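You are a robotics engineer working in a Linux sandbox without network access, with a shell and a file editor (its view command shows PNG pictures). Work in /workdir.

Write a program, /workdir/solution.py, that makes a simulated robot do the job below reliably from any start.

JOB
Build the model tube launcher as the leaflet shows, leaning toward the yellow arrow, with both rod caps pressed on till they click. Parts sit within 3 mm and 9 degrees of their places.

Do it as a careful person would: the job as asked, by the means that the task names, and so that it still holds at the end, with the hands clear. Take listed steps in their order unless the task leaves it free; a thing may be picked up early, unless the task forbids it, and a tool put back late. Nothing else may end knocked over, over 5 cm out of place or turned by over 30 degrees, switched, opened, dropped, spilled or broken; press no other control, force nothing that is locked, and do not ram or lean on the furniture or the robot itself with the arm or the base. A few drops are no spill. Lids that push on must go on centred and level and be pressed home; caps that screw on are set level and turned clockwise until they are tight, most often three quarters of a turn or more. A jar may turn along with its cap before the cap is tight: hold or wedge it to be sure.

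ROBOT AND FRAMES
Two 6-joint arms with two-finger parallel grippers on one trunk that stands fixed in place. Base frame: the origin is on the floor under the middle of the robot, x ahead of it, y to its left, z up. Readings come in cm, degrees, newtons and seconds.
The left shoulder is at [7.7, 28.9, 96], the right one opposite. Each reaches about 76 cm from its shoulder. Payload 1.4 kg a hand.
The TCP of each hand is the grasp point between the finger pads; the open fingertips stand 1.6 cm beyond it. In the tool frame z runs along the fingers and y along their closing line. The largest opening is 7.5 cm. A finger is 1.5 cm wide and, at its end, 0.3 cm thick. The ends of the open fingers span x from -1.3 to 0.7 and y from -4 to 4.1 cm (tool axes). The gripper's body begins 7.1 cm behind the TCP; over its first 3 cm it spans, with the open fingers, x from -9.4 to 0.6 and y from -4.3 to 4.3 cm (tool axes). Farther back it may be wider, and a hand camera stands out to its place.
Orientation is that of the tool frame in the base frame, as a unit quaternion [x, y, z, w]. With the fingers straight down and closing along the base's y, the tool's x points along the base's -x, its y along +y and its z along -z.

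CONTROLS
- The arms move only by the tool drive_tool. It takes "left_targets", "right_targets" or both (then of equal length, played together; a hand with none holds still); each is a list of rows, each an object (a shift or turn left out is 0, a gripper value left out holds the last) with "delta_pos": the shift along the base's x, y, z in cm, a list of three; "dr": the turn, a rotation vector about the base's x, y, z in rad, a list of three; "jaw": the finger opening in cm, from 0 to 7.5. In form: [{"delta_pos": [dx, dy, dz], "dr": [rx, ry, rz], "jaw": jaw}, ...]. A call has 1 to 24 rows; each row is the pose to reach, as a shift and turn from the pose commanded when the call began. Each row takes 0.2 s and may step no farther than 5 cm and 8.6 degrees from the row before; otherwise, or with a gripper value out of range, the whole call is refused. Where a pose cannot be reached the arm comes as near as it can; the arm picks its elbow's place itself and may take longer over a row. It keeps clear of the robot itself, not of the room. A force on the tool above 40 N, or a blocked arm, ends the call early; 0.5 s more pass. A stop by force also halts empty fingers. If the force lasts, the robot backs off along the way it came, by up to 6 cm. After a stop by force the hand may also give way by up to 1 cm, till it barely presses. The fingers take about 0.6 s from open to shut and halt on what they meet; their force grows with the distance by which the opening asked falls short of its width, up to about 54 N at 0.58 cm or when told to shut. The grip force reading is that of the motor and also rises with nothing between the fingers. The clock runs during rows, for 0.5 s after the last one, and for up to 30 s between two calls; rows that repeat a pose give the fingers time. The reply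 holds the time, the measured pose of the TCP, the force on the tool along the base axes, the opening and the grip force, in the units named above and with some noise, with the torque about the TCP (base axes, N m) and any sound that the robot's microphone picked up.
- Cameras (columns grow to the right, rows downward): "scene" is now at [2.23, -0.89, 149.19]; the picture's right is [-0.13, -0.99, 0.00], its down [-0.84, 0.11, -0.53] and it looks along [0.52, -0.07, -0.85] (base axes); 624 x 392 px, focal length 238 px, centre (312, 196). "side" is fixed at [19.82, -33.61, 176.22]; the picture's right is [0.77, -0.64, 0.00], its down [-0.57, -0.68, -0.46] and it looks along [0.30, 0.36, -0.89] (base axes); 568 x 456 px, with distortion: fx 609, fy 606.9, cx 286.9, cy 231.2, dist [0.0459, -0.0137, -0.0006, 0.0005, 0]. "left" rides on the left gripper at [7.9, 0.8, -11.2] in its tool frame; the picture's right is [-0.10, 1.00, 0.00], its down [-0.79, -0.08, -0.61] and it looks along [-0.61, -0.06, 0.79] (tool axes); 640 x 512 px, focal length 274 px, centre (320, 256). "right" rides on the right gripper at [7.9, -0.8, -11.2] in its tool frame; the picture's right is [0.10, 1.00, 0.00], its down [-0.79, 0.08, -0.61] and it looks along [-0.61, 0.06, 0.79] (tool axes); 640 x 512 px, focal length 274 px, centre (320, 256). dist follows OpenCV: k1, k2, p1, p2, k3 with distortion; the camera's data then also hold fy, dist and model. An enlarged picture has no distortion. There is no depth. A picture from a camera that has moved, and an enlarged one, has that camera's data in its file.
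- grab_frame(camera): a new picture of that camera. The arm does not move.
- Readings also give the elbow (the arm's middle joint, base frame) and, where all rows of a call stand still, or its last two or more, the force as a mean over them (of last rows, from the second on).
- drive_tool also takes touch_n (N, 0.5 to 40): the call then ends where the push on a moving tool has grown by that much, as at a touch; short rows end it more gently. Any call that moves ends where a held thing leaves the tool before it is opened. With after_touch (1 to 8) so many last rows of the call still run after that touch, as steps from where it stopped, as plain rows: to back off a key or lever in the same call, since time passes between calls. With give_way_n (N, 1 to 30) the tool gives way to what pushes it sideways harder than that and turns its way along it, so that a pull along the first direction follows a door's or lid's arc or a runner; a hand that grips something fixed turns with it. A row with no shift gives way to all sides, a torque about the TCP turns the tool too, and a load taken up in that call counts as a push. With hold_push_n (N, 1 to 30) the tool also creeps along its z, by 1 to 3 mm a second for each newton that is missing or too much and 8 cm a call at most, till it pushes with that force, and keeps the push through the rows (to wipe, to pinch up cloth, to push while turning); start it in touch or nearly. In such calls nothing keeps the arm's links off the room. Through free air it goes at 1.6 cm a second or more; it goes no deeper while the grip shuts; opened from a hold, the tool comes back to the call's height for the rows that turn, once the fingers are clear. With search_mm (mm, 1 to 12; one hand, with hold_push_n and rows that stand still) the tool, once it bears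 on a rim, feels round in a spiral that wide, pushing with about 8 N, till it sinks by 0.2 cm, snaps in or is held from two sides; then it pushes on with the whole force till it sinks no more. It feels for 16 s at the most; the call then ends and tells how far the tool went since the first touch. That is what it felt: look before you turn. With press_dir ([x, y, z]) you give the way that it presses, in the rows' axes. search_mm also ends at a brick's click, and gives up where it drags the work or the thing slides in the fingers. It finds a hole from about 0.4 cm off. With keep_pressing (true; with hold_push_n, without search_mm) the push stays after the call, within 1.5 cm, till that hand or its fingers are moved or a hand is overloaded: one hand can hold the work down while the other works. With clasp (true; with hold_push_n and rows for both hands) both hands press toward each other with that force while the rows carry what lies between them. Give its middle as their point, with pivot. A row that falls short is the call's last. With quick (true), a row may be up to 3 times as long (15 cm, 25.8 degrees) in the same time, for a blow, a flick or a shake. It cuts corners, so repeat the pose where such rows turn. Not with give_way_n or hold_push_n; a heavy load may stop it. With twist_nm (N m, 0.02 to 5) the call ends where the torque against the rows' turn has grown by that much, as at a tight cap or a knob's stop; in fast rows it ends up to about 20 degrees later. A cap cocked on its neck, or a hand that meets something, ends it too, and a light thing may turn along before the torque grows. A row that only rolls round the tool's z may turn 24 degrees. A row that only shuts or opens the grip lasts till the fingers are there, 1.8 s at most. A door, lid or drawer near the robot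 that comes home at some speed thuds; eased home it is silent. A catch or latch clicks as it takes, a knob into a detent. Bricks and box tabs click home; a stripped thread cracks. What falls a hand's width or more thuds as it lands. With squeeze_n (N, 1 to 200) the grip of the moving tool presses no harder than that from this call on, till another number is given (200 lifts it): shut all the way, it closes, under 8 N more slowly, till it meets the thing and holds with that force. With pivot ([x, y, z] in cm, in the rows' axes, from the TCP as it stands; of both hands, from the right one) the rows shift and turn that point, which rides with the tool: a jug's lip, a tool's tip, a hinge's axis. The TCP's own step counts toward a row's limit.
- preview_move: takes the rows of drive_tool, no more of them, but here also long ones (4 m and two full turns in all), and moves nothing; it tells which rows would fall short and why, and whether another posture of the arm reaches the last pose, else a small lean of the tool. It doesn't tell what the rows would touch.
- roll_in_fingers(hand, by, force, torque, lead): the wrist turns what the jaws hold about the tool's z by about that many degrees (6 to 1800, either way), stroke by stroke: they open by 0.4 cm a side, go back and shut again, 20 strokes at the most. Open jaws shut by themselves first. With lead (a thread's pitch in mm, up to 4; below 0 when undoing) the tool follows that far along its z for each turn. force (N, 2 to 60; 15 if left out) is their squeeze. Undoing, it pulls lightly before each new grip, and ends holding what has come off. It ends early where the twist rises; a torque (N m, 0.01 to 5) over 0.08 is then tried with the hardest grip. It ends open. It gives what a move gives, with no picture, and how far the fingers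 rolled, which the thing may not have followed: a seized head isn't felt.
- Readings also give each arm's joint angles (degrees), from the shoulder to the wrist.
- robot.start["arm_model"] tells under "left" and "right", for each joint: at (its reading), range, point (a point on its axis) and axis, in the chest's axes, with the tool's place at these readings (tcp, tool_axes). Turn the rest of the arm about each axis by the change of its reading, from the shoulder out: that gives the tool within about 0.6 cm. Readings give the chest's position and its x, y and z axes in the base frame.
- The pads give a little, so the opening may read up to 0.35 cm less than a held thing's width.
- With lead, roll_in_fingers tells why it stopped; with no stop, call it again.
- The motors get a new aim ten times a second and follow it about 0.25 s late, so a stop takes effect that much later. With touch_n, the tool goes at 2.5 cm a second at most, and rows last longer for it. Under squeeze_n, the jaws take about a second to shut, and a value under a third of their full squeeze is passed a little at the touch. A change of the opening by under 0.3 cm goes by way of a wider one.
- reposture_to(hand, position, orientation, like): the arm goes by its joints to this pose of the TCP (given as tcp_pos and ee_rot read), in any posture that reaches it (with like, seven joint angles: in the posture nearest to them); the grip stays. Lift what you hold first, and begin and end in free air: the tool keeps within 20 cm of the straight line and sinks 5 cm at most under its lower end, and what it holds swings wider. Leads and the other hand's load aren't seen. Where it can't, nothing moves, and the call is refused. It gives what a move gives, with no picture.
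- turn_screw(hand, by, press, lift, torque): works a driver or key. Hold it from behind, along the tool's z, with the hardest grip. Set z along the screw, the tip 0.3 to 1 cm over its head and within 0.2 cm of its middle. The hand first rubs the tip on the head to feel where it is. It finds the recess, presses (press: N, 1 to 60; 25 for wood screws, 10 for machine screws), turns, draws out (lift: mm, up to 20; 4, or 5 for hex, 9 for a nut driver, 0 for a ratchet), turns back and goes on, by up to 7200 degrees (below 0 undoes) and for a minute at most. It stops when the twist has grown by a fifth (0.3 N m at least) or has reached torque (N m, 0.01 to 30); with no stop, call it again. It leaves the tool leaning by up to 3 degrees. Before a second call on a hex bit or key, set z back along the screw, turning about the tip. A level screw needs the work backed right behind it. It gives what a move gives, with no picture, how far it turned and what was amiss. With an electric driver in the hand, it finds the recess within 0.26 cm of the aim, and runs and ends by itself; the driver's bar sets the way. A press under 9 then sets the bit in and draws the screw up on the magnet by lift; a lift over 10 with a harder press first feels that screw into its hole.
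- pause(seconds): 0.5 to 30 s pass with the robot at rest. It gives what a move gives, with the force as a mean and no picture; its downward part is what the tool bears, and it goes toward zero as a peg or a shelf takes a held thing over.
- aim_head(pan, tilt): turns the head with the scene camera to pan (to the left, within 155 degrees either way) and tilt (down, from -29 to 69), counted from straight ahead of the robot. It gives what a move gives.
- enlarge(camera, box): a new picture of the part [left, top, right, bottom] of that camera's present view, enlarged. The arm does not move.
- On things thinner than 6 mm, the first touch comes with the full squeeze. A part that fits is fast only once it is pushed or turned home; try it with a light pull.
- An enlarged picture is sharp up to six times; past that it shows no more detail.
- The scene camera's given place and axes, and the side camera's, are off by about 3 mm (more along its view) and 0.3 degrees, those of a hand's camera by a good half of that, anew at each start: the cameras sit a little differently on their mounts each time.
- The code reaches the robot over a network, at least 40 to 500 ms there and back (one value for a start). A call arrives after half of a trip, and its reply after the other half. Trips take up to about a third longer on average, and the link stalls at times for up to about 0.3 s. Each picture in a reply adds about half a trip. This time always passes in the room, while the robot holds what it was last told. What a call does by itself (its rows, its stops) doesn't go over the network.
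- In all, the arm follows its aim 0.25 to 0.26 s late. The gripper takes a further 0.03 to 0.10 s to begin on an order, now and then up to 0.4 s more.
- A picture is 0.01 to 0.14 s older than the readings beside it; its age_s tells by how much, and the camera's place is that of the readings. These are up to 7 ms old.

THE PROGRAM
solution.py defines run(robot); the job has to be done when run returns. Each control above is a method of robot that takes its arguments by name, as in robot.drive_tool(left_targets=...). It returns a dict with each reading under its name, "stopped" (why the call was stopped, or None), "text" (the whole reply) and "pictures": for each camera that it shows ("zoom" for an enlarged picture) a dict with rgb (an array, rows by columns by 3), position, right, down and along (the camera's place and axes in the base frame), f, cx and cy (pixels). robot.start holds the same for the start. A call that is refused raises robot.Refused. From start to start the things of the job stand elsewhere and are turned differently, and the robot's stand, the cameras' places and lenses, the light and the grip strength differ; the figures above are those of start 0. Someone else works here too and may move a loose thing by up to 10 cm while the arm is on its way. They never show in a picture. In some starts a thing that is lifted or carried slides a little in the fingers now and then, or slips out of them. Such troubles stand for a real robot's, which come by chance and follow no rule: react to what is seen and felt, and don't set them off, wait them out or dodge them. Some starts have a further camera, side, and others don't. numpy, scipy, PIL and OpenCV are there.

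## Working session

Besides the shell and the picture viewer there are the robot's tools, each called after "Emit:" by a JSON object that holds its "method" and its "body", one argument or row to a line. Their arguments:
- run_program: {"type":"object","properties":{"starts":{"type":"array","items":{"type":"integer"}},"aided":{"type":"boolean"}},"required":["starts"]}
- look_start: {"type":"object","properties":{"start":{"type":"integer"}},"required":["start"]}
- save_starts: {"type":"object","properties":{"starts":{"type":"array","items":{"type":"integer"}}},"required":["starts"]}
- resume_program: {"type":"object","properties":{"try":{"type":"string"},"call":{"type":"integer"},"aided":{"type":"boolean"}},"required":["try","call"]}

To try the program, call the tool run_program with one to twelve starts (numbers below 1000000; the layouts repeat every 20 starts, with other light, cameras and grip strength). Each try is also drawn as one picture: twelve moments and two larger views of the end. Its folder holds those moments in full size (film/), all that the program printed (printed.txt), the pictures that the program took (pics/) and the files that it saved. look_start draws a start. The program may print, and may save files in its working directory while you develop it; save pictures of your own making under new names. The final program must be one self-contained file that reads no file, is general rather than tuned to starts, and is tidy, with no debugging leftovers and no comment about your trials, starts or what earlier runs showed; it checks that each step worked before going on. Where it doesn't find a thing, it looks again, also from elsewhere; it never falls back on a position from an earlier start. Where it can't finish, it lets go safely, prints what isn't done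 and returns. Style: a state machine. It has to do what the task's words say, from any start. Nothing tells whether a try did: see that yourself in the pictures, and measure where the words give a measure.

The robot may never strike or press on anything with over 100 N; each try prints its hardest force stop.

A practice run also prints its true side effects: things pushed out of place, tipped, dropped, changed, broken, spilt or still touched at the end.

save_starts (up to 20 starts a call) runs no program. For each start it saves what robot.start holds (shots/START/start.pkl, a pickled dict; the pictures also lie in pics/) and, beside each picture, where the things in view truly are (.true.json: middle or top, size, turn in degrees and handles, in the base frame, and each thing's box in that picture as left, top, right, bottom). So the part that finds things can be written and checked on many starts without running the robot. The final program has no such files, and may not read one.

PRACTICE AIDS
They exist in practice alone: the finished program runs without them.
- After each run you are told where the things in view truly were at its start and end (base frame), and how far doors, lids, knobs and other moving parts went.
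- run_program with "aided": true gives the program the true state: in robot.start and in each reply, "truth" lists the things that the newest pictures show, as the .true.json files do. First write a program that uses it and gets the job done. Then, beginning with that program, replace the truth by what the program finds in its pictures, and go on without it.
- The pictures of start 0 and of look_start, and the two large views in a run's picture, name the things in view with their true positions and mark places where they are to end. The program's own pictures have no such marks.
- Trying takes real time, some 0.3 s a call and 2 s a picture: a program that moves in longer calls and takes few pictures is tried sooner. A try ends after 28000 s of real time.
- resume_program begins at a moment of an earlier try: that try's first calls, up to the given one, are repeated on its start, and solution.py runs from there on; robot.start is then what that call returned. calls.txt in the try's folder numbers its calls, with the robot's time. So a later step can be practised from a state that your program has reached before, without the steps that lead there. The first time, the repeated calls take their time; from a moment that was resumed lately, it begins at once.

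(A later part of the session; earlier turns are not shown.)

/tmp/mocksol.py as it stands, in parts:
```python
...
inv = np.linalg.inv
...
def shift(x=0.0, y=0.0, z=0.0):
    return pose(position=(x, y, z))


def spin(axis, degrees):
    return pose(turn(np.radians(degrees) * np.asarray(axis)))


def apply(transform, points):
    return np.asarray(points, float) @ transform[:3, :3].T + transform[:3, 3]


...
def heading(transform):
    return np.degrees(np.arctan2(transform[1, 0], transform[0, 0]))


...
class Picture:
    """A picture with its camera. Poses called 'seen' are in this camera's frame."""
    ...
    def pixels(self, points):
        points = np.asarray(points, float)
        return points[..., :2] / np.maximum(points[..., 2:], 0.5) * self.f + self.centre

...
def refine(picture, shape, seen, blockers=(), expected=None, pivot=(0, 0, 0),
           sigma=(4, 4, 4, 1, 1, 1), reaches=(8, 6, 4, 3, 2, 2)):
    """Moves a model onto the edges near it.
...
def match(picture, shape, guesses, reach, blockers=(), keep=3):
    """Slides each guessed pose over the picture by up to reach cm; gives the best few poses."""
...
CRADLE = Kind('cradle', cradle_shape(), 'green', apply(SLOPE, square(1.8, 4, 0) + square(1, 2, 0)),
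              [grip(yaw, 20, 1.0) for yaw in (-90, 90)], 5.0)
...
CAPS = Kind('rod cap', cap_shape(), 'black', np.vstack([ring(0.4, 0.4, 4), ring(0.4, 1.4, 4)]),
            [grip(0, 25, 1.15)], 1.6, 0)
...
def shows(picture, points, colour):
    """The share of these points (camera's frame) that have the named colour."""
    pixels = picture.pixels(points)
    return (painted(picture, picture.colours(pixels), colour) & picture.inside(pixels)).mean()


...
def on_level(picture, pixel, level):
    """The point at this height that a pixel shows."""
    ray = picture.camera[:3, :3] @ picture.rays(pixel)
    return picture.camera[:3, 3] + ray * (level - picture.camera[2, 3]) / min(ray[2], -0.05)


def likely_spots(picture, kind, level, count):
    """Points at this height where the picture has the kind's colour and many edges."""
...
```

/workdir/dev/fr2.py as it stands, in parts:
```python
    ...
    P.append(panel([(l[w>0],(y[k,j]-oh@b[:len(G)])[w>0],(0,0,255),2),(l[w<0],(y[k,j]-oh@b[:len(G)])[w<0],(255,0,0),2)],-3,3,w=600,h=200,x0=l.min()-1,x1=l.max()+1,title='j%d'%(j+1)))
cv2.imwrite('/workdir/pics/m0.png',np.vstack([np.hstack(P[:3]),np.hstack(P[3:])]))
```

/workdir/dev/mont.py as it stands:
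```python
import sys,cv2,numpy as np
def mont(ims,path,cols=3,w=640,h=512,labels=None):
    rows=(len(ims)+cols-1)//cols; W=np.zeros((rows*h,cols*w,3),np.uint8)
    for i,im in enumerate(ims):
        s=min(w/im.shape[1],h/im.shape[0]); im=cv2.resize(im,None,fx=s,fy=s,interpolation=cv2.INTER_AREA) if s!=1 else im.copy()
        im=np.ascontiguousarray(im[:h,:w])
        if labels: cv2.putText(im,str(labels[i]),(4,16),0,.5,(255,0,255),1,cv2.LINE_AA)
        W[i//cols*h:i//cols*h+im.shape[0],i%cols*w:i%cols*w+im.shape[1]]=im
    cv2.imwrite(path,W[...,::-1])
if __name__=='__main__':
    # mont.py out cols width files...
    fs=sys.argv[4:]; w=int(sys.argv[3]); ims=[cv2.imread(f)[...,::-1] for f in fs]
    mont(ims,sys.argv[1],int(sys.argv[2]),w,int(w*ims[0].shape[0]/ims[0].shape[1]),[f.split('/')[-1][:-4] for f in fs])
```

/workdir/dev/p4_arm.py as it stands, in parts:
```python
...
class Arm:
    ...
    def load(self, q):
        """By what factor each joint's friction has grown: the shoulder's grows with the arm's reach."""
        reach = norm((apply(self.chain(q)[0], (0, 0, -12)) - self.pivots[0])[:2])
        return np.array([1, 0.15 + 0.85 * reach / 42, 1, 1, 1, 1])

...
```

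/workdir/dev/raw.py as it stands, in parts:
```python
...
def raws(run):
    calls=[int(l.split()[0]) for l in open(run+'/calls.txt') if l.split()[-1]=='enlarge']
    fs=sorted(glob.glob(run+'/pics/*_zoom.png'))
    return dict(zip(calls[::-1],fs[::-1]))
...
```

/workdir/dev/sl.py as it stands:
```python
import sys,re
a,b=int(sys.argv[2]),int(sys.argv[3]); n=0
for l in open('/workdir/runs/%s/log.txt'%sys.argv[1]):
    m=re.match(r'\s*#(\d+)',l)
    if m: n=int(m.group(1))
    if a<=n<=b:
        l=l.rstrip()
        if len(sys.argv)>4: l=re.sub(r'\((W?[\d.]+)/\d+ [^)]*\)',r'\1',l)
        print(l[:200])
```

```bash
cd /workdir/dev; sed -n '331,$p' p6_job.py
```

```text
            return self.part @ shift(z=height) @ self.grip

        if self.in_place:
            arm.move(over(above), pace=1.5, jaw=kind.width + 1.0)
        else:
            arm.travel(self.clear_height() + 2.5, over(above), jaw=kind.jaw)
            self.see_loose(1.5)
        arm.move(over(above - 1.2), over(1.0), pace=1.5)
        self.see_loose(0.6)
        for attempt in range(3):
            arm.move(over(0), pace=1.0, free=not attempt)
            if arm.distance(over(0)) < 0.3 + 0.15 * attempt:
                return self.close
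        arm.move(over(above), pace=1.0, free=False)
        raise Trouble(f'the fingers do not get round the {kind.name}')

    def close(self):
        arm, kind = self.arm, self.step.kind
        self.gripping, self.held = True, inv(self.hold)
        arm.set_jaw(0)
        if not self.holds():
            raise Trouble(f'the fingers missed the {kind.name}')
        self.taken = True
        if self.in_place:
            self.observe(0.5)
            return self.insert
        arm.move(self.part @ shift(z=3) @ inv(self.part) @ arm.tool, pace=1.0, free=False)
        return self.carry

    def carry(self):
        arm, step = self.arm, self.step
        points = apply(self.held, step.kind.shape.point)
        hang = max(-(points @ tool[2, :3]).min() for tool in (arm.tool, self.goal(0)))
        above = [8, 2.5] if step.kind in TUBES else [2.5]
        arm.travel(self.clear_height() + hang, *(self.goal(step.mouths[0] + gap) for gap in above))
        self.observe(1.2)
        return self.insert

    # ---- fitting it

    def next_height(self, height, aimed):
        """Where to go from this height: to just over the next mouth, through it once well aimed, or to the seat."""
        for mouth in self.step.mouths:
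            if height > mouth + 0.65 or (height > mouth + 0.05 and not aimed):
                return max(mouth + 0.3, height - 2.5)
            if height > mouth - 0.3:
                return mouth - 0.5
        return max(height - 2.0, 0.1 if self.step.kind.round else 0.0)

    def insert(self):
        """Brings the part down to its seat, look by look; where it catches, it is drawn back and aimed anew."""
        arm, step = self.arm, self.step
        catches = misses = 0
        for _ in range(30):
            height = self.relation()[2, 3]
            if height < 0.45:
                return self.press if step.kind is CAPS else self.release
            aimed = self.miss() < 0.17 + 0.03 * misses
            misses = 0 if aimed or height > step.mouths[0] + 0.65 else misses + 1
            target = self.next_height(height, aimed)
            arm.move(self.goal(target), pace=0.8 if height - target > 1.2 else 0.4, free=target > step.mouths[0])
            self.observe()
            reached = self.relation()[2, 3]
            if target < min(height - 0.3, step.mouths[0]) and reached > max(target + 0.33, 0.45):
                at_mouth = [abs(reached - mouth) < 0.2 for mouth in step.mouths]
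                if any(at_mouth) or height - reached < 0.2:
                    catches += 1
                    if catches > 4:
                        break
                    back = 1.4 if step.kind in TUBES and at_mouth[0] else 0.4
                    arm.move(self.goal(reached + back), pace=0.5, free=False)
                    self.observe()
        raise Trouble(f'the {step.kind.name} does not go in')

    def press(self):
        """Presses a cap till it clicks. The push aims under the mount's middle, or the cradle would rock."""
        arm, point = self.arm, self.held[:3, 3]
        self.pressings += 1
        for force in (10, 13, 16, 19):
            if self.clicked() or not self.holds():
                break
            try:
                arm.push(point, force * unit(self.launcher[:3, 3] - 3 * Z - apply(arm.tool, point)))
            except Trouble:
                continue
        arm.push(point, np.zeros(3))
        return self.release

    def release(self):
        arm, kind = self.arm, self.step.kind
        self.gripping = False
        arm.set_jaw(min(kind.width + (0.7 if kind.round else 1.4), 7.5))
        arm.move(shift(*self.axis * 4.5) @ arm.tool, pace=1.2, free=False)
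        return self.check

    def revisit(self):
        """Takes the open hand back to where it can see the seat."""
        kind = self.step.kind
        view = self.goal(6 + 0.5 * self.troubles)
        self.arm.travel(self.clear_height() + 4, shift(*self.axis * 3) @ view, view, jaw=min(kind.width + 1.4, 7.5))
        return self.check

    def check(self):
        """With the hand drawn back, sees whether the part sits in its seat, is caught above it, or is not there."""
        step, kind = self.step, self.step.kind
        picture = self.look_at_seat(self.launcher @ self.seat @ shift(z=1))
        self.see_launcher(picture, 1.0, [(kind.shape, self.launcher @ self.seat, 0.15)])
        seat = self.launcher @ self.seat
        options = dict(blockers=[(self.stack, self.launcher, -0.05)],
                       sigma=(1, 0.3, 0.05, 0.03, 0.1, 0.4) if kind.round else doubt(kind, 3, 0.3))
        fit = locate(picture, kind.shape, [seat], 0.5, **options)
        if fit.share < 0.9:
            heights = np.arange(0.5, step.mouths[0] + 0.3, 0.4)
            higher = locate(picture, kind.shape, [seat @ shift(z=z) for z in heights], **options)
            fit = higher if higher.share > fit.share + 0.12 else fit
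        off = difference(inv(seat) @ fit.place, np.eye(4))
        painted_right = shows(picture, apply(fit.seen, kind.marks), kind.colour) > 0.5
        enough = (0.33 if kind in TUBES else 0.45) if painted_right else 0.7
        if fit.share < enough or norm(off[:2]) > 0.6:
            self.taken = False
            raise Trouble(f'the {kind.name} is not in its place')
        unclicked = kind is CAPS and not self.clicked() and (self.pressings < 3 or off[2] > 0.15)
        if unclicked or off[2] > 0.3 or np.degrees(norm(off[3:])) > 6:
            self.part, self.grip, self.in_place = fit.place, self.hold, True
            self.troubles += 1
            return self.approach if self.troubles < self.TRIES else self.give_up
        if kind is CRADLE:
            self.launcher = fit.place
        self.built.append(self.todo.pop(0))
        self.stack, self.troubles, self.taken, self.mistaken = assembled(self.built), 0, False, []
        return self.choose

    # ---- the end

    def review(self):
        """With the hands clear, sees that all parts are there and how far the cradle has turned on its peg."""
        for arm in self.arms:
            self.park(arm)
        picture = self.head_view(self.mount[:3, 3], 8, 9, 14)
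        seat = self.mount @ shift(z=PEG_FOOT)
        whole = locate(picture, self.stack, [seat @ spin(Z, yaw) for yaw in (0, -4, 4)], 1.0,
                       sigma=(0.5, 0.5, 3, 0.2, 0.2, 0.1))
        mount = locate(picture, MOUNT.shape, [self.mount], 0.5, [(self.stack, whole.place, 0.1)],
                       sigma=(0.2, 0.2, 1, 0.3, 0.3, 0.1))
        if min(whole.share, mount.share) < 0.35 or norm((inv(seat) @ whole.place)[:3, 3]) > 0.6:
            raise Trouble('the launcher does not look whole')
        self.twist = heading(inv(mount.place) @ whole.place)
        return self.square if abs(self.twist) > 1.0 + 0.6 * self.squarings and self.squarings < 3 else self.report

    def square(self):
        """Takes the guide plate between the fingers and turns the launcher square on its peg."""
        arm, plate = self.arm, self.built[4].seat
        self.squarings += 1
        holds = [grip(yaw, 25, 0.95) for yaw in (-90, 90)]
        holds = [shift(y=3 * np.sign(hold[1, 0])) @ hold for hold in holds]
        hold = next(hold for hold in holds if arm.reaches(self.launcher @ plate @ hold))
        points = np.vstack([apply(self.launcher, self.stack.point), apply(self.mount, MOUNT.shape.point)])
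        arm.travel(self.clear_height() + 2.5, self.launcher @ plate @ shift(z=8) @ hold, jaw=7.5)
        for height in (1.5, 0):
            self.see_launcher(arm.look(points), 1.2, [])
            arm.move(self.launcher @ plate @ shift(z=height) @ hold, pace=1.2)
        arm.set_jaw(0, 25)
        for _ in range(4):
            twist = self.see_twist(arm.look(points))
            if abs(twist) < 0.6:
                break
            arm.move(self.launcher @ spin(Z, -twist) @ inv(self.launcher) @ arm.tool, pace=0.4, free=False)
        arm.set_jaw(7.5)
        arm.move(shift(*(self.launcher @ plate)[:3, 2] * 9) @ arm.tool, pace=1.2)
        return self.review

    def see_twist(self, picture):
        self.see_launcher(picture, 0.8, [])
        place = pose(self.mount[:3, :3], self.launcher[:3, 3]) @ shift(z=-PEG_FOOT)
        mount = locate(picture, MOUNT.shape, [place], 0.8, [(self.stack, self.launcher, 0.1)],
                       sigma=(2, 2, 3, 0.3, 0.3, 0.3))
        twist = heading(inv(mount.place) @ self.launcher)
        return twist if mount.share > 0.5 else 0.0

    def report(self):
        if self.todo:
            print('Not done:', ', '.join(step.kind.name for step in self.todo))
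        elif self.troubles >= self.TRIES:
            print('Not done: the last look at the launcher')
        else:
            print(f'Done. The cradle is {abs(self.twist):.1f} degrees off the arrow.')

    # ---- when something has gone wrong

    def withdraw(self):
        """Draws the hand, and what it holds, off the launcher along the seat's axis."""
        arm, step = self.arm, self.step
        x, y, height = self.relation()[:3, 3]
        if np.hypot(x, y) < 3 and height < step.mouths[0] + 1.5:
            arm.move(shift(*self.axis * (step.mouths[0] + 2 - height)) @ arm.tool, pace=0.8, free=False)

    def put_back(self):
        arm, kind = self.arm, self.step.kind
        self.withdraw()
        goal = self.part @ inv(self.held)
        arm.travel(self.clear_height() + kind.height, shift(z=3) @ goal)
        arm.move(goal, pace=0.6, free=False)
        self.gripping = self.taken = False
        arm.set_jaw(min(kind.width + 1.4, 7.5))

    def recover(self):
        if self.mount is None:
            return self.find_mount
        if not self.calibrated:
            return self.calibrate
        if not self.todo:
            return self.review
        if self.holds():
            retry = self.troubles % 3 and not (self.step.kind is CAPS and self.relation()[2, 3] < 0.5)
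            if self.engaged() and (not retry or self.in_place):
                return self.release
            if self.troubles % 3:
                self.withdraw()
                return self.carry
            self.put_back()
        elif self.gripping:
            self.gripping = False
            self.arm.set_jaw(min(self.step.kind.width + 0.7, 7.5))
            self.withdraw()
        return self.revisit if self.taken else self.survey

    def give_up(self):
        """Leaves what it holds on its rod or puts it back, and takes the hands away."""
        if self.todo and self.holds():
            self.release() if self.engaged() else self.put_back()
        for arm in self.arms:
            self.park(arm)
        return self.report


def run(robot):
    Job(robot).run()
```

```bash
cd /workdir/dev; cat t_cr.py; python3 t_cr.py 18 | tail -40; cat lib.py raw.py; cat t_lean.py
```

```text
from lib import *
import types,re
for run in sorted(glob.glob('/workdir/runs/0*_start*')):
    n=int(run.split('/')[-1][:3])
    if n<int(sys.argv[1]) or not os.path.exists(run+'/fits.pkl'): continue
    st=sorted(glob.glob(run+'/state*.pkl'))
    if not st: continue
    S=pickle.load(open(st[0],'rb')); a=Arm(types.SimpleNamespace(start=S['start']),'left'); vars(a).update(S['arms'][0])
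    F=pickle.load(open(run+'/fits.pkl','rb')); L=pickle.load(open(run+'/log.pkl','rb'))
    cl=[e for e in L if e['state']=='close cradle']
    if not cl: continue
    c=cl[0]['call']; f=[x for x in F if x['call']<c][-1]; part=f['camera']@f['seen']
    e=[e for e in L if e['call']<c][-1]; T=inv(part)@a.actual(e['q'])[0]
    lean=np.degrees(np.arcsin(abs(T[2,1]))); g=[x for x in F if x['state']=='carry cradle']
    if not g: continue
    H=inv(g[0]['eye']@g[0]['seen'])
    print(run[-11:],'lean %.0f'%lean,'pinch',(T@PINCH)[:3,3],'Fz %.1f'%e['r']['left_ft_force'][2],'open',[x['r']['left_opening'] for x in cl],'-> pinch',(H@PINCH)[:3,3],'tilt %.1f'%np.degrees(np.arcsin(H[2,1])))
018_start17 lean 10 pinch [-0.15  0.09  1.57] Fz 0.3 open [5.04, 4.95] -> pinch [-0.   -0.05  1.73] tilt 1.4
018_start18 lean 10 pinch [-0.19 -0.11  1.48] Fz 1.7 open [5.03, 4.96] -> pinch [ 0.   -0.    1.56] tilt 1.6
018_start20 lean 10 pinch [-0.17  0.09  1.44] Fz 0.7 open [5.22, 4.95] -> pinch [ 0.01 -0.03  1.67] tilt -1.0
018_start21 lean 10 pinch [-0.3   0.07  1.46] Fz 4.2 open [5.18, 4.98] -> pinch [ 0.02 -0.05  1.79] tilt 2.4
018_start22 lean 10 pinch [-0.27  0.05  1.46] Fz 3.8 open [5.16, 4.99] -> pinch [0.01 0.05 1.78] tilt 2.3
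018_start23 lean 9 pinch [-0.57  0.15  1.42] Fz 2.2 open [5.22, 4.95] -> pinch [0.   0.01 1.82] tilt 1.5
018_start24 lean 10 pinch [-0.27  0.04  1.5 ] Fz 4.7 open [5.18, 4.96] -> pinch [0.02 0.   1.82] tilt 1.4
018_start25 lean 10 pinch [-0.28  0.04  1.37] Fz 3.3 open [5.12, 4.96] -> pinch [ 0.01 -0.06  1.72] tilt 2.1
018_start26 lean 10 pinch [-0.26  0.13  1.38] Fz 1.5 open [4.99, 4.97] -> pinch [0.02 0.11 1.76] tilt 2.6
019_start27 lean 10 pinch [-0.27 -0.12  1.46] Fz 4.2 open [5.2, 4.96] -> pinch [ 0.   -0.03  1.77] tilt 2.1
019_start28 lean 10 pinch [-0.32  0.13  1.44] Fz 5.3 open [5.24, 4.96] -> pinch [ 0.01 -0.04  1.66] tilt -0.7
019_start29 lean 10 pinch [-0.24  0.01  1.46] Fz 3.2 open [5.15, 5.0] -> pinch [0.02 0.06 1.79] tilt 2.8
019_start30 lean 5 pinch [-0.05  0.13  1.14] Fz 3.1 open [5.04, 5.04] -> pinch [0.03 0.12 1.16] tilt 3.5
019_start31 lean 10 pinch [-0.27  0.05  1.43] Fz 4.1 open [5.09, 4.98] -> pinch [0.01 0.06 1.77] tilt 1.8
019_start32 lean 10 pinch [-0.24  0.07  1.44] Fz 2.6 open [5.08, 4.96] -> pinch [0.02 0.05 1.81] tilt 1.3
019_start33 lean 10 pinch [-0.31  0.11  1.46] Fz 4.3 open [4.95, 4.95] -> pinch [-0.    0.05  1.83] tilt 1.8
019_start34 lean 10 pinch [-0.37  0.11  1.42] Fz 4.5 open [5.2, 5.04] -> pinch [ 0.03 -0.09  1.68] tilt 4.2
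019_start35 lean 10 pinch [-0.27  0.16  1.41] Fz 4.3 open [5.09, 4.99] -> pinch [0.02 0.11 1.72] tilt 2.2
019_start36 lean 10 pinch [-0.22 -0.05  1.45] Fz 4.3 open [5.14, 4.96] -> pinch [ 0.01 -0.07  1.79] tilt 2.1
019_start37 lean 10 pinch [-0.13  0.06  1.55] Fz 2.0 open [5.1, 4.98] -> pinch [ 0.02 -0.01  1.89] tilt 2.4
019_start39 lean 5 pinch [-0.21  0.01  1.06] Fz 3.2 open [5.0, 5.0] -> pinch [0.02 0.06 1.14] tilt 2.8
020_start27 lean 10 pinch [-0.33 -0.08  1.43] Fz 5.0 open [5.36, 5.24, 4.92] -> pinch [ 0.   -0.07  1.82] tilt 0.6
020_start29 lean 10 pinch [-0.21  0.04  1.41] Fz 3.5 open [5.38, 5.15, 4.97] -> pinch [0.02 0.01 1.78] tilt 2.1
020_start32 lean 10 pinch [-0.21  0.07  1.43] Fz 2.3 open [5.39, 5.08, 4.96] -> pinch [0.02 0.04 1.8 ] tilt 1.4
020_start33 lean 10 pinch [-0.19  0.08  1.48] Fz 0.7 open [5.37, 5.1, 4.98] -> pinch [0.   0.02 1.8 ] tilt 2.2
020_start37 lean 10 pinch [-0.17  0.08  1.45] Fz 1.0 open [5.38, 5.12, 4.98] -> pinch [0.02 0.04 1.76] tilt 2.6
022_start27 lean 10 pinch [-0.21 -0.12  1.48] Fz 4.7 open [5.2, 5.52, 5.5, 5.32, 4.96] -> pinch [-0.   -0.02  1.63] tilt -0.4
022_start29 lean 10 pinch [-0.3   0.06  1.39] Fz 1.5 open [5.15, 5.45, 5.45, 5.12, 0.0, 5.15, 5.45, 5.47, 5.17, 5.0] -> pinch [0.02 0.29 1.9 ] tilt 3.1
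022_start37 lean 10 pinch [-0.35  0.07  1.39] Fz 3.7 open [5.1, 5.38, 5.4, 5.12, 4.98] -> pinch [ 0.02 -0.02  1.92] tilt 2.3
025_start38 lean 4 pinch [0.17 0.02 1.6 ] Fz 0.5 open [5.02, 5.02] -> pinch [ 0.01 -0.01  1.85] tilt 3.7
025_start40 lean 3 pinch [-0.28  0.2   0.9 ] Fz 2.4 open [4.97, 4.97] -> pinch [0.   0.08 0.86] tilt 1.4
025_start41 lean 7 pinch [-0.14 -0.03  1.17] Fz 1.5 open [5.1, 5.07] -> pinch [0.03 0.11 1.39] tilt 4.0
025_start42 lean 4 pinch [-0.31 -0.13  1.15] Fz -1.3 open [5.05, 5.05] -> pinch [ 0.04 -0.17  1.11] tilt 3.7
025_start43 lean 5 pinch [-0.06 -0.04  1.39] Fz 1.0 open [5.08, 5.01] -> pinch [ 0.02 -0.01  1.64] tilt -0.6
025_start44 lean 5 pinch [-0.09  0.17  1.4 ] Fz -1.2 open [5.04, 4.97] -> pinch [0.01 0.08 1.45] tilt 2.1
025_start45 lean 3 pinch [-0.16  0.07  1.33] Fz 0.8 open [5.0, 5.0] -> pinch [0.01 0.   1.19] tilt 2.6
025_start46 lean 8 pinch [-0.21  0.07  1.25] Fz 5.0 open [5.0, 5.0] -> pinch [ 0.02 -0.    1.52] tilt 2.3
025_start47 lean 4 pinch [-0.24 -0.13  1.28] Fz 0.1 open [4.99, 4.99] -> pinch [0.03 0.08 0.95] tilt 2.7
025_start48 lean 4 pinch [-0.07 -0.29  1.46] Fz 1.5 open [5.02, 5.02] -> pinch [ 0.02 -0.22  1.16] tilt 3.3
import sys,pickle,glob,json,os
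src=''.join(open('/workdir/dev/'+f+'.py').read() for f in('p1_geom','p2_models','p3_fit','p4_arm','p5_find','p6_job'))
exec(src)
from raw import raws,load
from mont import mont
np.set_printoptions(precision=2,suppress=True,linewidth=170)
def draw(pic,items,up=1,box=None):
    im=np.ascontiguousarray(np.clip(pic.rgb,0,255).astype(np.uint8))
    if up!=1: im=cv2.resize(im,None,fx=up,fy=up,interpolation=cv2.INTER_CUBIC)
    for shape,seen,bl in items:
        _,px,n=pic.edges(shape,seen,bl)
        if len(px):
            o,c=pic.edge_offsets(px,n,2)
            for (u,v),oo in zip((px+.5)*up-.5,o): cv2.circle(im,(int(round(u*16)),int(round(v*16))),16,(0,255,255) if abs(oo)<.9 else (255,255,0) if up>1 else (255,0,0),-1,cv2.LINE_AA,4)
    if box is not None:
        u,v,r=[int(a*up) for a in box]; im=im[max(v-r,0):v+r,max(u-r,0):u+r]
    return im
def stack(n,skip=()):
    s=Shape().add(CRADLE.shape)
    for i,st in enumerate(leaflet()[:n]):
        if i and i not in skip: s.add(st.kind.shape,st.seat)
    return s
def fmt(d): return '%s r %s'%(np.round(d[:3,3]*10,1),np.round(np.degrees(turn_vector(d)),1))
from scipy.spatial import cKDTree
def joint(FN,p,pics,seen,blocks=None,fixed=(),reaches=(6,4,3,2,2,2),prior=(3000,3000,3000,10,10,10)):
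    names=list(p); sh=FN(p); blocks=blocks or [()]*len(pics); seen0=list(seen); tot=np.zeros(6*len(pics))
    for reach in reaches:
        A=[];b=[];W=[]
        var=[]
        for nm in names: q=dict(p); q[nm]+=1e-4; var.append(FN(q))
        for j,pic in enumerate(pics):
            pts,px,n=pic.edges(sh,seen[j],blocks[j]); o,c=pic.edge_offsets(px,n,reach)
            pull=np.column_stack([n,-(n*pts[:,:2]).sum(1)/pts[:,2]])*pic.f/pts[:,2:]; pl=pull@seen[j][:3,:3]
            J=np.zeros((len(pts),len(names)+6*len(pics))); J[:,len(names)+6*j:][:,:6]=np.hstack([np.cross(apply(inv(seen[j]),pts),pl),pl])
            for a,nm in enumerate(names):
                p2=pic.edges(var[a],seen[j],blocks[j])[0]; d,ix=cKDTree(p2).query(pts)
                J[:,a]=np.where(d<1e-3,((p2[ix]-pts)*pull).sum(1)/1e-4,0)
            A.append(J);b.append(o);W.append(np.minimum(c/.08,1))
        A=np.vstack(A);b=np.concatenate(b);W=np.concatenate(W); x=np.zeros(A.shape[1])
        rg=np.array([30 if nm not in fixed else 1e8 for nm in names]+list(prior)*len(pics),float)
        for wd in np.array([1,.6,.4,.3])*reach:
            w=W/(1+((b-A@x)/wd)**2)**2; x=np.linalg.solve(A.T@(A*w[:,None])+np.diag(rg),A.T@(w*b)-rg*np.r_[np.zeros(len(names)),tot])
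        tot+=x[len(names):]
        for a,nm in enumerate(names): p[nm]+=x[a]
        for j in range(len(pics)): s=x[len(names)+6*j:][:6]; seen[j]=seen[j]@pose(turn(s[:3]),s[3:])
        sh=FN(p)
    print({n:round(float(v),3) for n,v in p.items()},'inl %.2f'%np.mean(abs(b-A@x)<.9)); return sh
import sys,glob,json,cv2,numpy as np
def raws(run):
    calls=[int(l.split()[0]) for l in open(run+'/calls.txt') if l.split()[-1]=='enlarge']
    fs=sorted(glob.glob(run+'/pics/*_zoom.png'))
    return dict(zip(calls[::-1],fs[::-1]))
def load(f):
    j=json.load(open(f[:-4]+'.json')); j['rgb']=cv2.imread(f)[...,::-1].copy(); return j
from lib import *
import types
for s in (27,28,29,30,31,32,33,34,35,36,37,39):
    S=pickle.load(open(f'/workdir/runs/019_start{s}/state018.pkl','rb'))
    rb=types.SimpleNamespace(start=S['start']); a=Arm(rb,'left'); vars(a).update(S['arms'][0]); part=S['loose']['cradle'][0]
    a.low=a.low.copy(); a.low[2]=0
    kind=CRADLE; hold=sorted(kind.grips,key=lambda h:(part@h)[1,0])[1]
    edge = inv(part) @ shift(*part[:3, 3]) @ shift(x=-kind.width / 2)
    out=[]
    for lean in (4,5,6,7,8,10):
        g=edge @ spin(Y, -lean) @ inv(edge) @ hold
        out.append([round(a.solve(part@shift(z=z)@g,np.array([0, 35, 80, 45, 90, 0.0]))[2]) for z in (0,4)])
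    print(s,part[:3,3],round(heading(part)),a.pivots[0],out)
```

```bash
cd /workdir; grep -n "survey\|look_around\|loose\|Trouble" runs/025_start44/log.txt | cut -c1-250; echo; grep -n "survey\|look_around\|loose\|Trouble" runs/025_start46/log.txt | cut -c1-250; ls runs/025_start46/ | head -30; ls runs/025_start46/pics | head -20
```

```text
4:#16 survey 
5:   loose {'rod cap': [[43.2, -20.9, 74.9, 0], [43.2, -26.4, 74.9, 0]], 'cradle': [[59.7, 22.1, 74.8, 0]], 'spacer': [[43.2, -15.4, 74.8, 0], [43.2, -10.0, 74.9, 0]], 'guide plate': [[42.3, 22.0, 74.9, 0]], 'breech plate': [[51.1, 22.0, 74.9, 0]], '
65:Trouble: the right arm stopped: stopped in row 13 (right hand): the held thing left the tool; the commanded pose is now the measured one
69:Trouble: the rod cap is not in its place
71:#151 survey 
72:   loose {'rod cap': [], 'red tube': [[51.1, -11.9, 75.2, 0], [57.1, -16.7, 75.2, 0], [57.1, -11.9, 75.2, 0]], 'blue tube': [[51.1, -21.5, 75.2, 0], [51.1, -16.7, 75.2, 0], [57.1, -21.5, 75.2, 0]]}
74:#155 look_around 
95:Trouble: the right arm stopped: stopped in row 10 (right hand): the held thing left the tool; the commanded pose is now the measured one
99:Trouble: the rod cap is not in its place
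101:#206 survey 
102:   loose {'rod cap': [], 'red tube': [[51.1, -11.9, 75.2, 0], [57.1, -16.7, 75.2, 0], [57.1, -11.9, 75.2, 0]], 'blue tube': [[51.1, -21.5, 75.2, 0], [51.1, -16.7, 75.2, 0], [57.1, -21.5, 75.2, 0]]}
104:#210 look_around 

4:#16 survey 
5:   loose {'rod cap': [[43.7, -20.8, 74.6, 0], [43.6, -26.3, 74.6, 0]], 'cradle': [], 'spacer': [[43.7, -15.3, 74.6, 0], [43.8, -9.9, 74.6, 0]], 'guide plate': [[43.1, 22.1, 74.6, 0]], 'breech plate': [[51.9, 22.0, 74.7, -1]], 'red tube': [[51.8, -1
7:#18 look_around 
calls.txt
events.pkl
f009.jpg
f014.jpg
f030.jpg
f032.jpg
f038.jpg
f041.jpg
f043.jpg
f045.jpg
f047.jpg
f049.jpg
f051.jpg
f053.jpg
f055.jpg
f058.jpg
f061.jpg
f063.jpg
f069.jpg
f071.jpg
f073.jpg
f075.jpg
f077.jpg
f079.jpg
f081.jpg
f083.jpg
f085.jpg
f087.jpg
f090.jpg
f095.jpg
000_left.json
000_left.png
000_right.json
000_right.png
000_scene.json
000_scene.png
000_side.json
000_side.png
006_scene.json
006_scene.png
007_zoom.json
007_zoom.png
011_zoom.json
011_zoom.png
018_zoom.json
018_zoom.png
022_zoom.json
022_zoom.png
023_zoom.json
023_zoom.png
```

```bash
cd /workdir/dev; cat > t_sv.py <<'E'
from lib import *
def probe(run,call,kind,state):
    R=raws(run); pic=Picture(load(R[call])); S=pickle.load(open(run+'/'+state,'rb')); level=S['mount'][2,3]
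    middle=kind.marks.mean(0); back=inv(pic.camera)
    print(run,call,kind.name,'level',level)
    im=np.ascontiguousarray(pic.rgb.astype(np.uint8))
    for i,spot in enumerate(likely_spots(pic,kind,level+middle[2],30)):
        px=pic.pixels(apply(back,spot)); cv2.putText(im,str(i),tuple(int(v) for v in px),0,.4,(255,0,255),1)
        yaws = [0] if kind.round else np.arange(0, kind.symmetry, 10)
        guesses = [back @ shift(*spot) @ spin(Z, yaw) @ shift(*-middle) for yaw in yaws]
        out=[]
        for seen in match(pic, kind.shape, guesses, min(kind.size / 2, 3.5), keep=4):
            sp = on_level(pic, pic.pixels(apply(seen, middle)), level + middle[2])
            guess = back @ shift(*sp) @ spin(Z, heading(pic.camera @ seen)) @ shift(*-middle)
            fit = refine(pic, kind.shape, guess, sigma=(0.3, 0.3, 0.1 if kind.round else 10, 2, 2, 0.3), reaches=(5, 4, 3, 2, 2))
            out.append('%.2f/%.2f/%.0f'%(fit.share,shows(pic, apply(fit.seen, kind.marks), kind.colour),heading(fit.place)))
        print(i,spot,out)
    return im
a=probe('/workdir/runs/025_start46',17,CRADLE,'state018.pkl')
b=probe('/workdir/runs/025_start44',155,CAPS,'state018.pkl')
cv2.imwrite('/workdir/pics/m0.png',np.hstack([a,b])[...,::-1])
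E
grep -n enlarge ../runs/025_start44/calls.txt | sed -n '45,70p' | tr '\n' ' '; python3 t_sv.py
```

```text
129:129 252.3 s enlarge 131:131 254.9 s enlarge 133:133 257.4 s enlarge 136:136 261.5 s enlarge 141:141 276.6 s enlarge 143:143 279.3 s enlarge 151:151 296.1 s enlarge 154:154 305.3 s enlarge 155:155 305.4 s enlarge 158:158 314.4 s enlarge 160:160 318.3 s enlarge 164:164 330.4 s enlarge 166:166 334.3 s enlarge 169:169 345.0 s enlarge 171:171 349.8 s enlarge 173:173 352.4 s enlarge 179:179 365.6 s enlarge 181:181 368.6 s enlarge 183:183 370.9 s enlarge 185:185 373.0 s enlarge 187:187 375.7 s enlarge 189:189 378.3 s enlarge 194:194 386.3 s enlarge 197:197 394.0 s enlarge 199:199 396.6 s enlarge 206:206 411.5 s enlarge /workdir/runs/025_start46 17 cradle level 74.5774730803282
0 [48.16  2.96 76.94] ['0.37/0.50/-1', '0.36/0.75/-91', '0.30/0.75/101', '0.29/0.50/3']
1 [59.96 18.69 76.94] ['0.55/1.00/-1', '0.35/0.88/11', '0.42/1.00/-1', '0.26/1.00/180']
2 [59.43 24.89 76.94] ['0.47/1.00/-1', '0.30/1.00/-180', '0.37/1.00/5', '0.39/1.00/-0']
3 [51.69 -0.96 76.94] ['0.41/0.25/-1', '0.34/0.25/-1', '0.34/0.25/5', '0.29/0.38/5']
4 [65.24 22.87 76.94] ['0.27/0.62/41', '0.20/0.00/180', '0.16/0.00/-166', '0.14/0.00/174']
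5 [54.53 20.8  76.94] ['0.38/0.00/180', '0.41/0.25/180', '0.24/0.00/11', '0.32/0.00/-1']
6 [44.8  -0.92 76.94] ['0.37/0.12/-1', '0.38/0.25/-1', '0.46/0.25/9', '0.44/0.25/9']
7 [63.86 14.73 76.94] ['0.35/0.00/-169', '0.31/0.00/179', '0.26/0.00/11', '0.38/0.00/-161']
8 [53.58  5.05 76.94] ['0.37/0.50/-1', '0.26/0.12/179', '0.19/0.50/100', '0.34/0.25/-1']
/workdir/runs/025_start44 155 rod cap level 74.8909245474761
0 [ 59.99 -36.35  75.79] ['0.42/1.00/0', '0.42/1.00/-0']
1 [74.3  -7.74 75.79] ['0.44/0.38/-0', '0.50/0.00/0']
2 [ 59.45 -41.27  75.79] ['0.32/1.00/0', '0.31/1.00/0']
3 [44.    4.35 75.79] ['0.50/1.00/0', '0.44/1.00/-0']
4 [ 59.32 -42.91  75.79] ['0.29/1.00/0', '0.31/1.00/0']
5 [ 59.7  -48.49  75.79] ['0.36/1.00/-0', '0.29/0.88/-0']
6 [ 59.45 -44.63  75.79] ['0.40/1.00/-0', '0.30/0.75/-0']
7 [43.89  1.61 75.79] ['0.55/1.00/-0', '0.45/1.00/0']
8 [45.08  6.47 75.79] ['0.35/1.00/-0', '0.27/1.00/-0']
9 [ 59.44 -46.73  75.79] ['0.35/0.75/0', '0.34/1.00/0']
10 [44.96 -0.37 75.79] ['0.39/1.00/0', '0.42/1.00/0']
11 [ 66.8  -34.24  75.79] ['0.40/1.00/0', '0.39/0.75/0']
12 [ 43.1  -26.4   75.79] ['0.72/1.00/0', '0.25/0.25/-0']
13 [ 62.29 -34.77  75.79] ['0.34/0.62/-0', '0.45/0.88/0']
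14 [ 59.72 -37.97  75.79] ['0.39/1.00/0', '0.39/0.62/-0']
15 [ 59.59 -39.62  75.79] ['0.32/0.88/0', '0.23/0.88/-0']
16 [ 43.53 -20.75  75.79] ['0.78/1.00/0', '0.32/0.25/-0']
17 [ 34.05 -40.98  75.79] ['0.40/0.75/-0', '0.35/0.38/-0']
18 [ 71.43 -34.    75.79] ['0.42/1.00/0', '0.37/0.75/0']
19 [74.3  -5.78 75.79] ['0.47/0.50/-0', '0.75/0.00/0']
20 [ 64.65 -34.43  75.79] ['0.38/1.00/-0', '0.44/0.75/0']
21 [ 69.16 -34.19  75.79] ['0.37/0.75/0', '0.37/1.00/-0']
22 [ 74.25 -34.01  75.79] ['0.55/0.25/0', '0.40/0.50/-0']
23 [46.26 -3.06 75.79] ['0.43/0.50/0', '0.39/0.50/-0']
24 [44.01  7.64 75.79] ['0.38/1.00/-0', '0.42/0.50/0']
25 [74.14 -3.94 75.79] ['0.58/0.38/-0', '0.60/0.38/0']
26 [46.61  7.31 75.79] ['0.38/1.00/-0', '0.44/0.50/0']
27 [74.13 -9.58 75.79] ['0.45/0.75/-0', '0.60/0.25/-0']
28 [43.88 -2.72 75.79] ['0.29/1.00/0', '0.23/0.75/0']
29 [46.26 -1.43 75.79] ['0.43/1.00/0', '0.37/1.00/-0']
```

View /workdir/pics/m0.png

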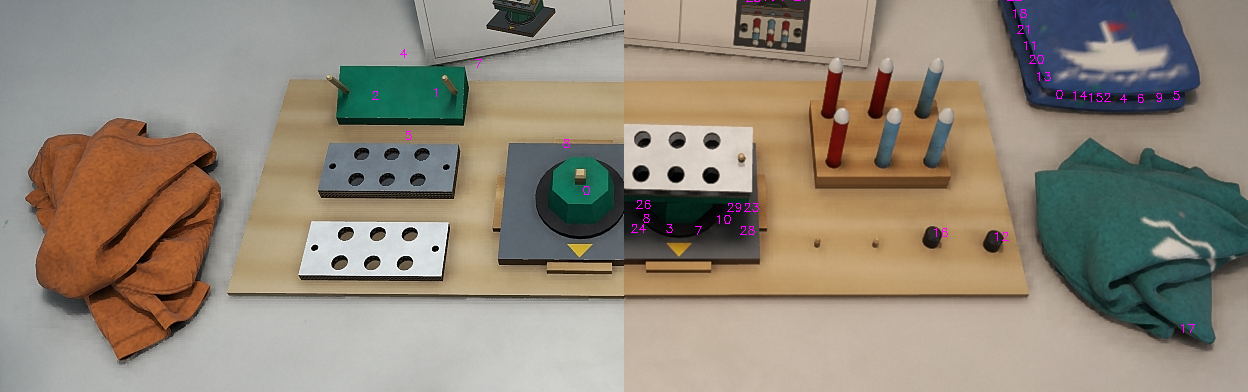

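```bash
cd /workdir; grep -H "Trouble" runs/01[5-9]_*/log.txt runs/02*/log.txt | cut -c6-170; python3 dev/sl.py 025_start44 138 152 | cut -c1-200; cat dev/jl.py; python3 - <<'E'
import pickle
for r in ('025_start44','025_start47'):
    for c,t in pickle.load(open(f'/workdir/runs/{r}/events.pkl','rb')): print(r,c,t[:700].replace('\n',' | '))
E
```

```text
017_start13/log.txt:Trouble: the fingers missed the cradle
017_start13/log.txt:Trouble: the cradle is not where it was
017_start13/log.txt:Trouble: the fingers missed the cradle
017_start13/log.txt:Trouble: the cradle is not where it was
017_start13/log.txt:Trouble: the cradle is not where it was
017_start13/log.txt:Trouble: no cradle is to be seen
017_start13/log.txt:Trouble: the cradle is not where it was
017_start13/log.txt:Trouble: row 11 steps farther than a row can; nothing moved
017_start13/log.txt:Trouble: row 11 steps farther than a row can; nothing moved
017_start13/log.txt:Trouble: row 11 steps farther than a row can; nothing moved
017_start13/log.txt:Trouble: row 11 steps farther than a row can; nothing moved
017_start14/log.txt:Trouble: the right arm stopped: stopped in row 7 (right hand): the arm was blocked; the commanded pose is now the measured one
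017_start14/log.txt:Trouble: the blue tube does not sit in its place
017_start14/log.txt:Trouble: the launcher is not seen where it should be
017_start14/log.txt:Trouble: the launcher is not seen where it should be
017_start14/log.txt:Trouble: the launcher is not seen where it should be
017_start14/log.txt:Trouble: the launcher is not seen where it should be
017_start14/log.txt:Trouble: the launcher is not seen where it should be
017_start14/log.txt:Trouble: the blue tube is not where it was
017_start14/log.txt:Trouble: the blue tube is not where it was
017_start16/log.txt:Trouble: the red tube does not sit in its place
017_start16/log.txt:Trouble: the launcher is not seen where it should be
017_start16/log.txt:Trouble: the launcher is not seen where it should be
017_start16/log.txt:Trouble: row 1 steps farther than a row can; nothing moved
017_start16/log.txt:Trouble: no red tube is to be seen
017_start16/log.txt:Trouble: no red tube is to be seen
017_start16/log.txt:Trouble: no red tube is to be seen
017_start16/log.txt:Trouble: no red tube is to be seen
018_start18/log.txt:Trouble: the blue tube does not go in
018_start19/log.txt:Trouble: the cradle is not where it was
018_start19/log.txt:Trouble: the cradle is not where it was
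018_start19/log.txt:Trouble: the cradle is not where it was
018_start19/log.txt:Trouble: the cradle is not where it was
018_start19/log.txt:Trouble: the cradle is not where it was
018_start19/log.txt:Trouble: the cradle is not where it was
018_start19/log.txt:Trouble: the cradle is not where it was
018_start19/log.txt:Trouble: the cradle is not where it was
018_start23/log.txt:Trouble: the fingers do not get round the red tube
019_start32/log.txt:Trouble: the breech plate is not where it was
019_start32/log.txt:Trouble: the blue tube does not go in
019_start32/log.txt:Trouble: the blue tube does not go in
019_start32/log.txt:Trouble: the blue tube does not go in
019_start32/log.txt:Trouble: the launcher is not seen where it should be
019_start32/log.txt:Trouble: the launcher is not seen where it should be
019_start32/log.txt:Trouble: no arm reaches the blue tube and its place
019_start32/log.txt:Trouble: no arm reaches the blue tube and its place
019_start32/log.txt:Trouble: no arm reaches the blue tube and its place
019_start32/log.txt:Trouble: no arm reaches the blue tube and its place
019_start32/log.txt:Trouble: no arm reaches the blue tube and its place
019_start32/log.txt:Trouble: no arm reaches the blue tube and its place
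019_start32/log.txt:Trouble: no arm reaches the blue tube and its place
019_start32/log.txt:Trouble: no arm reaches the blue tube and its place
019_start36/log.txt:Trouble: the launcher is not seen where it should be
019_start36/log.txt:Trouble: the launcher is not seen where it should be
022_start29/log.txt:Trouble: the left arm stopped: stopped in row 8 (left hand): the held thing left the tool; the commanded pose is now the measured one
022_start29/log.txt:Trouble: the cradle is not in its place
025_start44/log.txt:Trouble: the right arm stopped: stopped in row 13 (right hand): the held thing left the tool; the commanded pose is now the measured one
025_start44/log.txt:Trouble: the rod cap is not in its place
025_start44/log.txt:Trouble: the right arm stopped: stopped in row 10 (right hand): the held thing left the tool; the commanded pose is now the measured one
025_start44/log.txt:Trouble: the rod cap is not in its place
025_start47/log.txt:Trouble: the right arm stopped: stopped in row 14 (right hand): the held thing left the tool; the commanded pose is now the measured one
025_start47/log.txt:Trouble: the rod cap is not in its place
  #141 see -17.0 0.9 -32.1 r -0.5 -0.4 0.2  (0.86/84 -0.9 -0.5 -2.6 r -0.4 0.2 0.0)
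  #143 see -6.0 0.1 -9.1 r -0.3 -0.1 0.0  (0.89/85 -0.1 0.9 -0.5 r -0.1 0 0.0)
#146 carry open 1.48
  #147 STOPPED stopped in row 13 (right hand): the held thing left the tool; the commanded pose is now the measured one
  #147 heard 'thud'
Trouble: the right arm stopped: stopped in row 13 (right hand): the held thing left the tool; the commanded pose is now the measured one
#147 recover rod cap t=288 open 0.00
#148 revisit
  #151 check  (0.77/495 2.0 -1.6 1.9 r 0.9 -0.8 -0.5) h0.97 (0.15/15 0 -0.8 3.7 r 0.3 0.0 0) (W0.18/17 0 -0.1 9.7 r 0.1 0.0 0.0)
Trouble: the rod cap is not in its place
#151 recover rod cap t=296 open 2.99
#151 survey
   loose {'rod cap': [], 'red tube': [[51.1, -11.9, 75.2, 0], [57.1, -16.7, 75.2, 0], [57.1, -11.9, 75.2, 0]], 'blue tube': [[51.1, -21.5, 75.2, 0], [51.1, -16.7, 75.2, 0], [57.1, -21.5, 75.2, 0]]}
import pickle,numpy as np,sys
np.set_printoptions(precision=1,suppress=True,linewidth=220,sign=' ',floatmode='fixed')
L=pickle.load(open('/workdir/runs/%s/log.pkl'%sys.argv[1],'rb'))
for l in L:
    if int(sys.argv[2])<=l['call']<=int(sys.argv[3]):
        s=l['side']; r=l['r']
        print(l['call'],s[0],'%2d'%l['rows'],l['state'][:7],'m',l['motor'],'o-m',l['order']-l['motor'],'c',l['fr'][:,0],np.array(r[s+'_tcp_pos']),'F',np.array(r.get(s+'_ft_force')),r[s+'_opening'],'j3 %.1f'%r[s+'_joint angles'][2] if abs(r[s+'_joint angles'][2])>.05 else '',r.get('heard') or '',(r.get('stopped') or '')[:40])
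025_start44 147 clock: 288.2 | left_tcp_pos: [29.25, 46.27, 99.04] | left_ee_rot: [-0.048, 0.992, 0.004, 0.115] | left_ft_force: [0.5, 0.7, -0.4] | left_moment: [-0.01, -0.01, 0.01] | left_opening: 6.98 | left_grasp_force: 0.0 | left_joint angles: [-34.6, 0.4, 0.0, 100.9, 67.2, 83.4, -28.4] | left_elbow: [7.8, 31.19, 122.39] | right_tcp_pos: [43.52, -20.22, 92.35] | right_ee_rot: [-0.017, 0.965, 0.001, 0.26] | right_ft_force: [-0.2, -0.5, -0.3] | right_moment: [0.05, -0.01, -0.03] | right_opening: 0.0 | right_grasp_force: 39.5 | right_joint angles: [16.5, 9.6, 0.0, 109.4, 31.7, 97.6, 12.5] | right_elbow: [12.2, -28.19, 122.0] | right joints allow a turn about the tool's z of: [110.0, -130.0] | chest position: [0.0, -0.01, 95.99] | chest axes: [
025_start44 203 clock: 405.1 | left_tcp_pos: [29.31, 46.46, 100.04] | left_ee_rot: [-0.038, 0.99, 0.019, 0.132] | left_ft_force: [0.2, 0.6, -0.2] | left_moment: [-0.01, 0.03, -0.02] | left_opening: 7.49 | left_grasp_force: 0.1 | left_joint angles: [-34.5, -1.5, 0.0, 100.7, 66.9, 83.8, -29.3] | left_elbow: [7.11, 30.72, 122.4] | right_tcp_pos: [44.22, -20.17, 93.18] | right_ee_rot: [-0.026, 0.965, 0.005, 0.262] | right_ft_force: [1.1, 0.4, 1.1] | right_moment: [-0.02, 0.07, 0.02] | right_opening: 0.0 | right_grasp_force: 39.6 | right_joint angles: [16.0, 10.3, 0.0, 106.7, 33.3, 96.7, 11.2] | right_elbow: [12.5, -28.1, 122.0] | right joints allow a turn about the tool's z of: [110.0, -130.0] | chest position: [0.0, -0.01, 95.99] | chest axes: [[1
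025_start47 151 clock: 303.9 | left_tcp_pos: [30.03, 47.46, 98.85] | left_ee_rot: [0.001, 0.987, -0.021, 0.159] | left_ft_force: [0.7, 0.2, -0.1] | left_moment: [0.01, 0.0, 0.02] | left_opening: 7.0 | left_grasp_force: 0.1 | left_joint angles: [-38.4, 0.9, 0.0, 101.0, 65.0, 76.8, -37.0] | left_elbow: [7.9, 31.5, 122.41] | right_tcp_pos: [43.66, -17.57, 91.21] | right_ee_rot: [-0.007, 0.971, -0.003, 0.24] | right_ft_force: [1.0, -1.3, -0.4] | right_moment: [0.18, -0.02, -0.02] | right_opening: 0.0 | right_grasp_force: 39.1 | right_joint angles: [20.4, 14.3, 0.0, 105.5, 33.9, 99.6, 17.3] | right_elbow: [14.0, -27.02, 121.61] | right joints allow a turn about the tool's z of: [100.0, -140.0] | chest position: [0.01, -0.02, 96.0] | chest axes: [[1.
```

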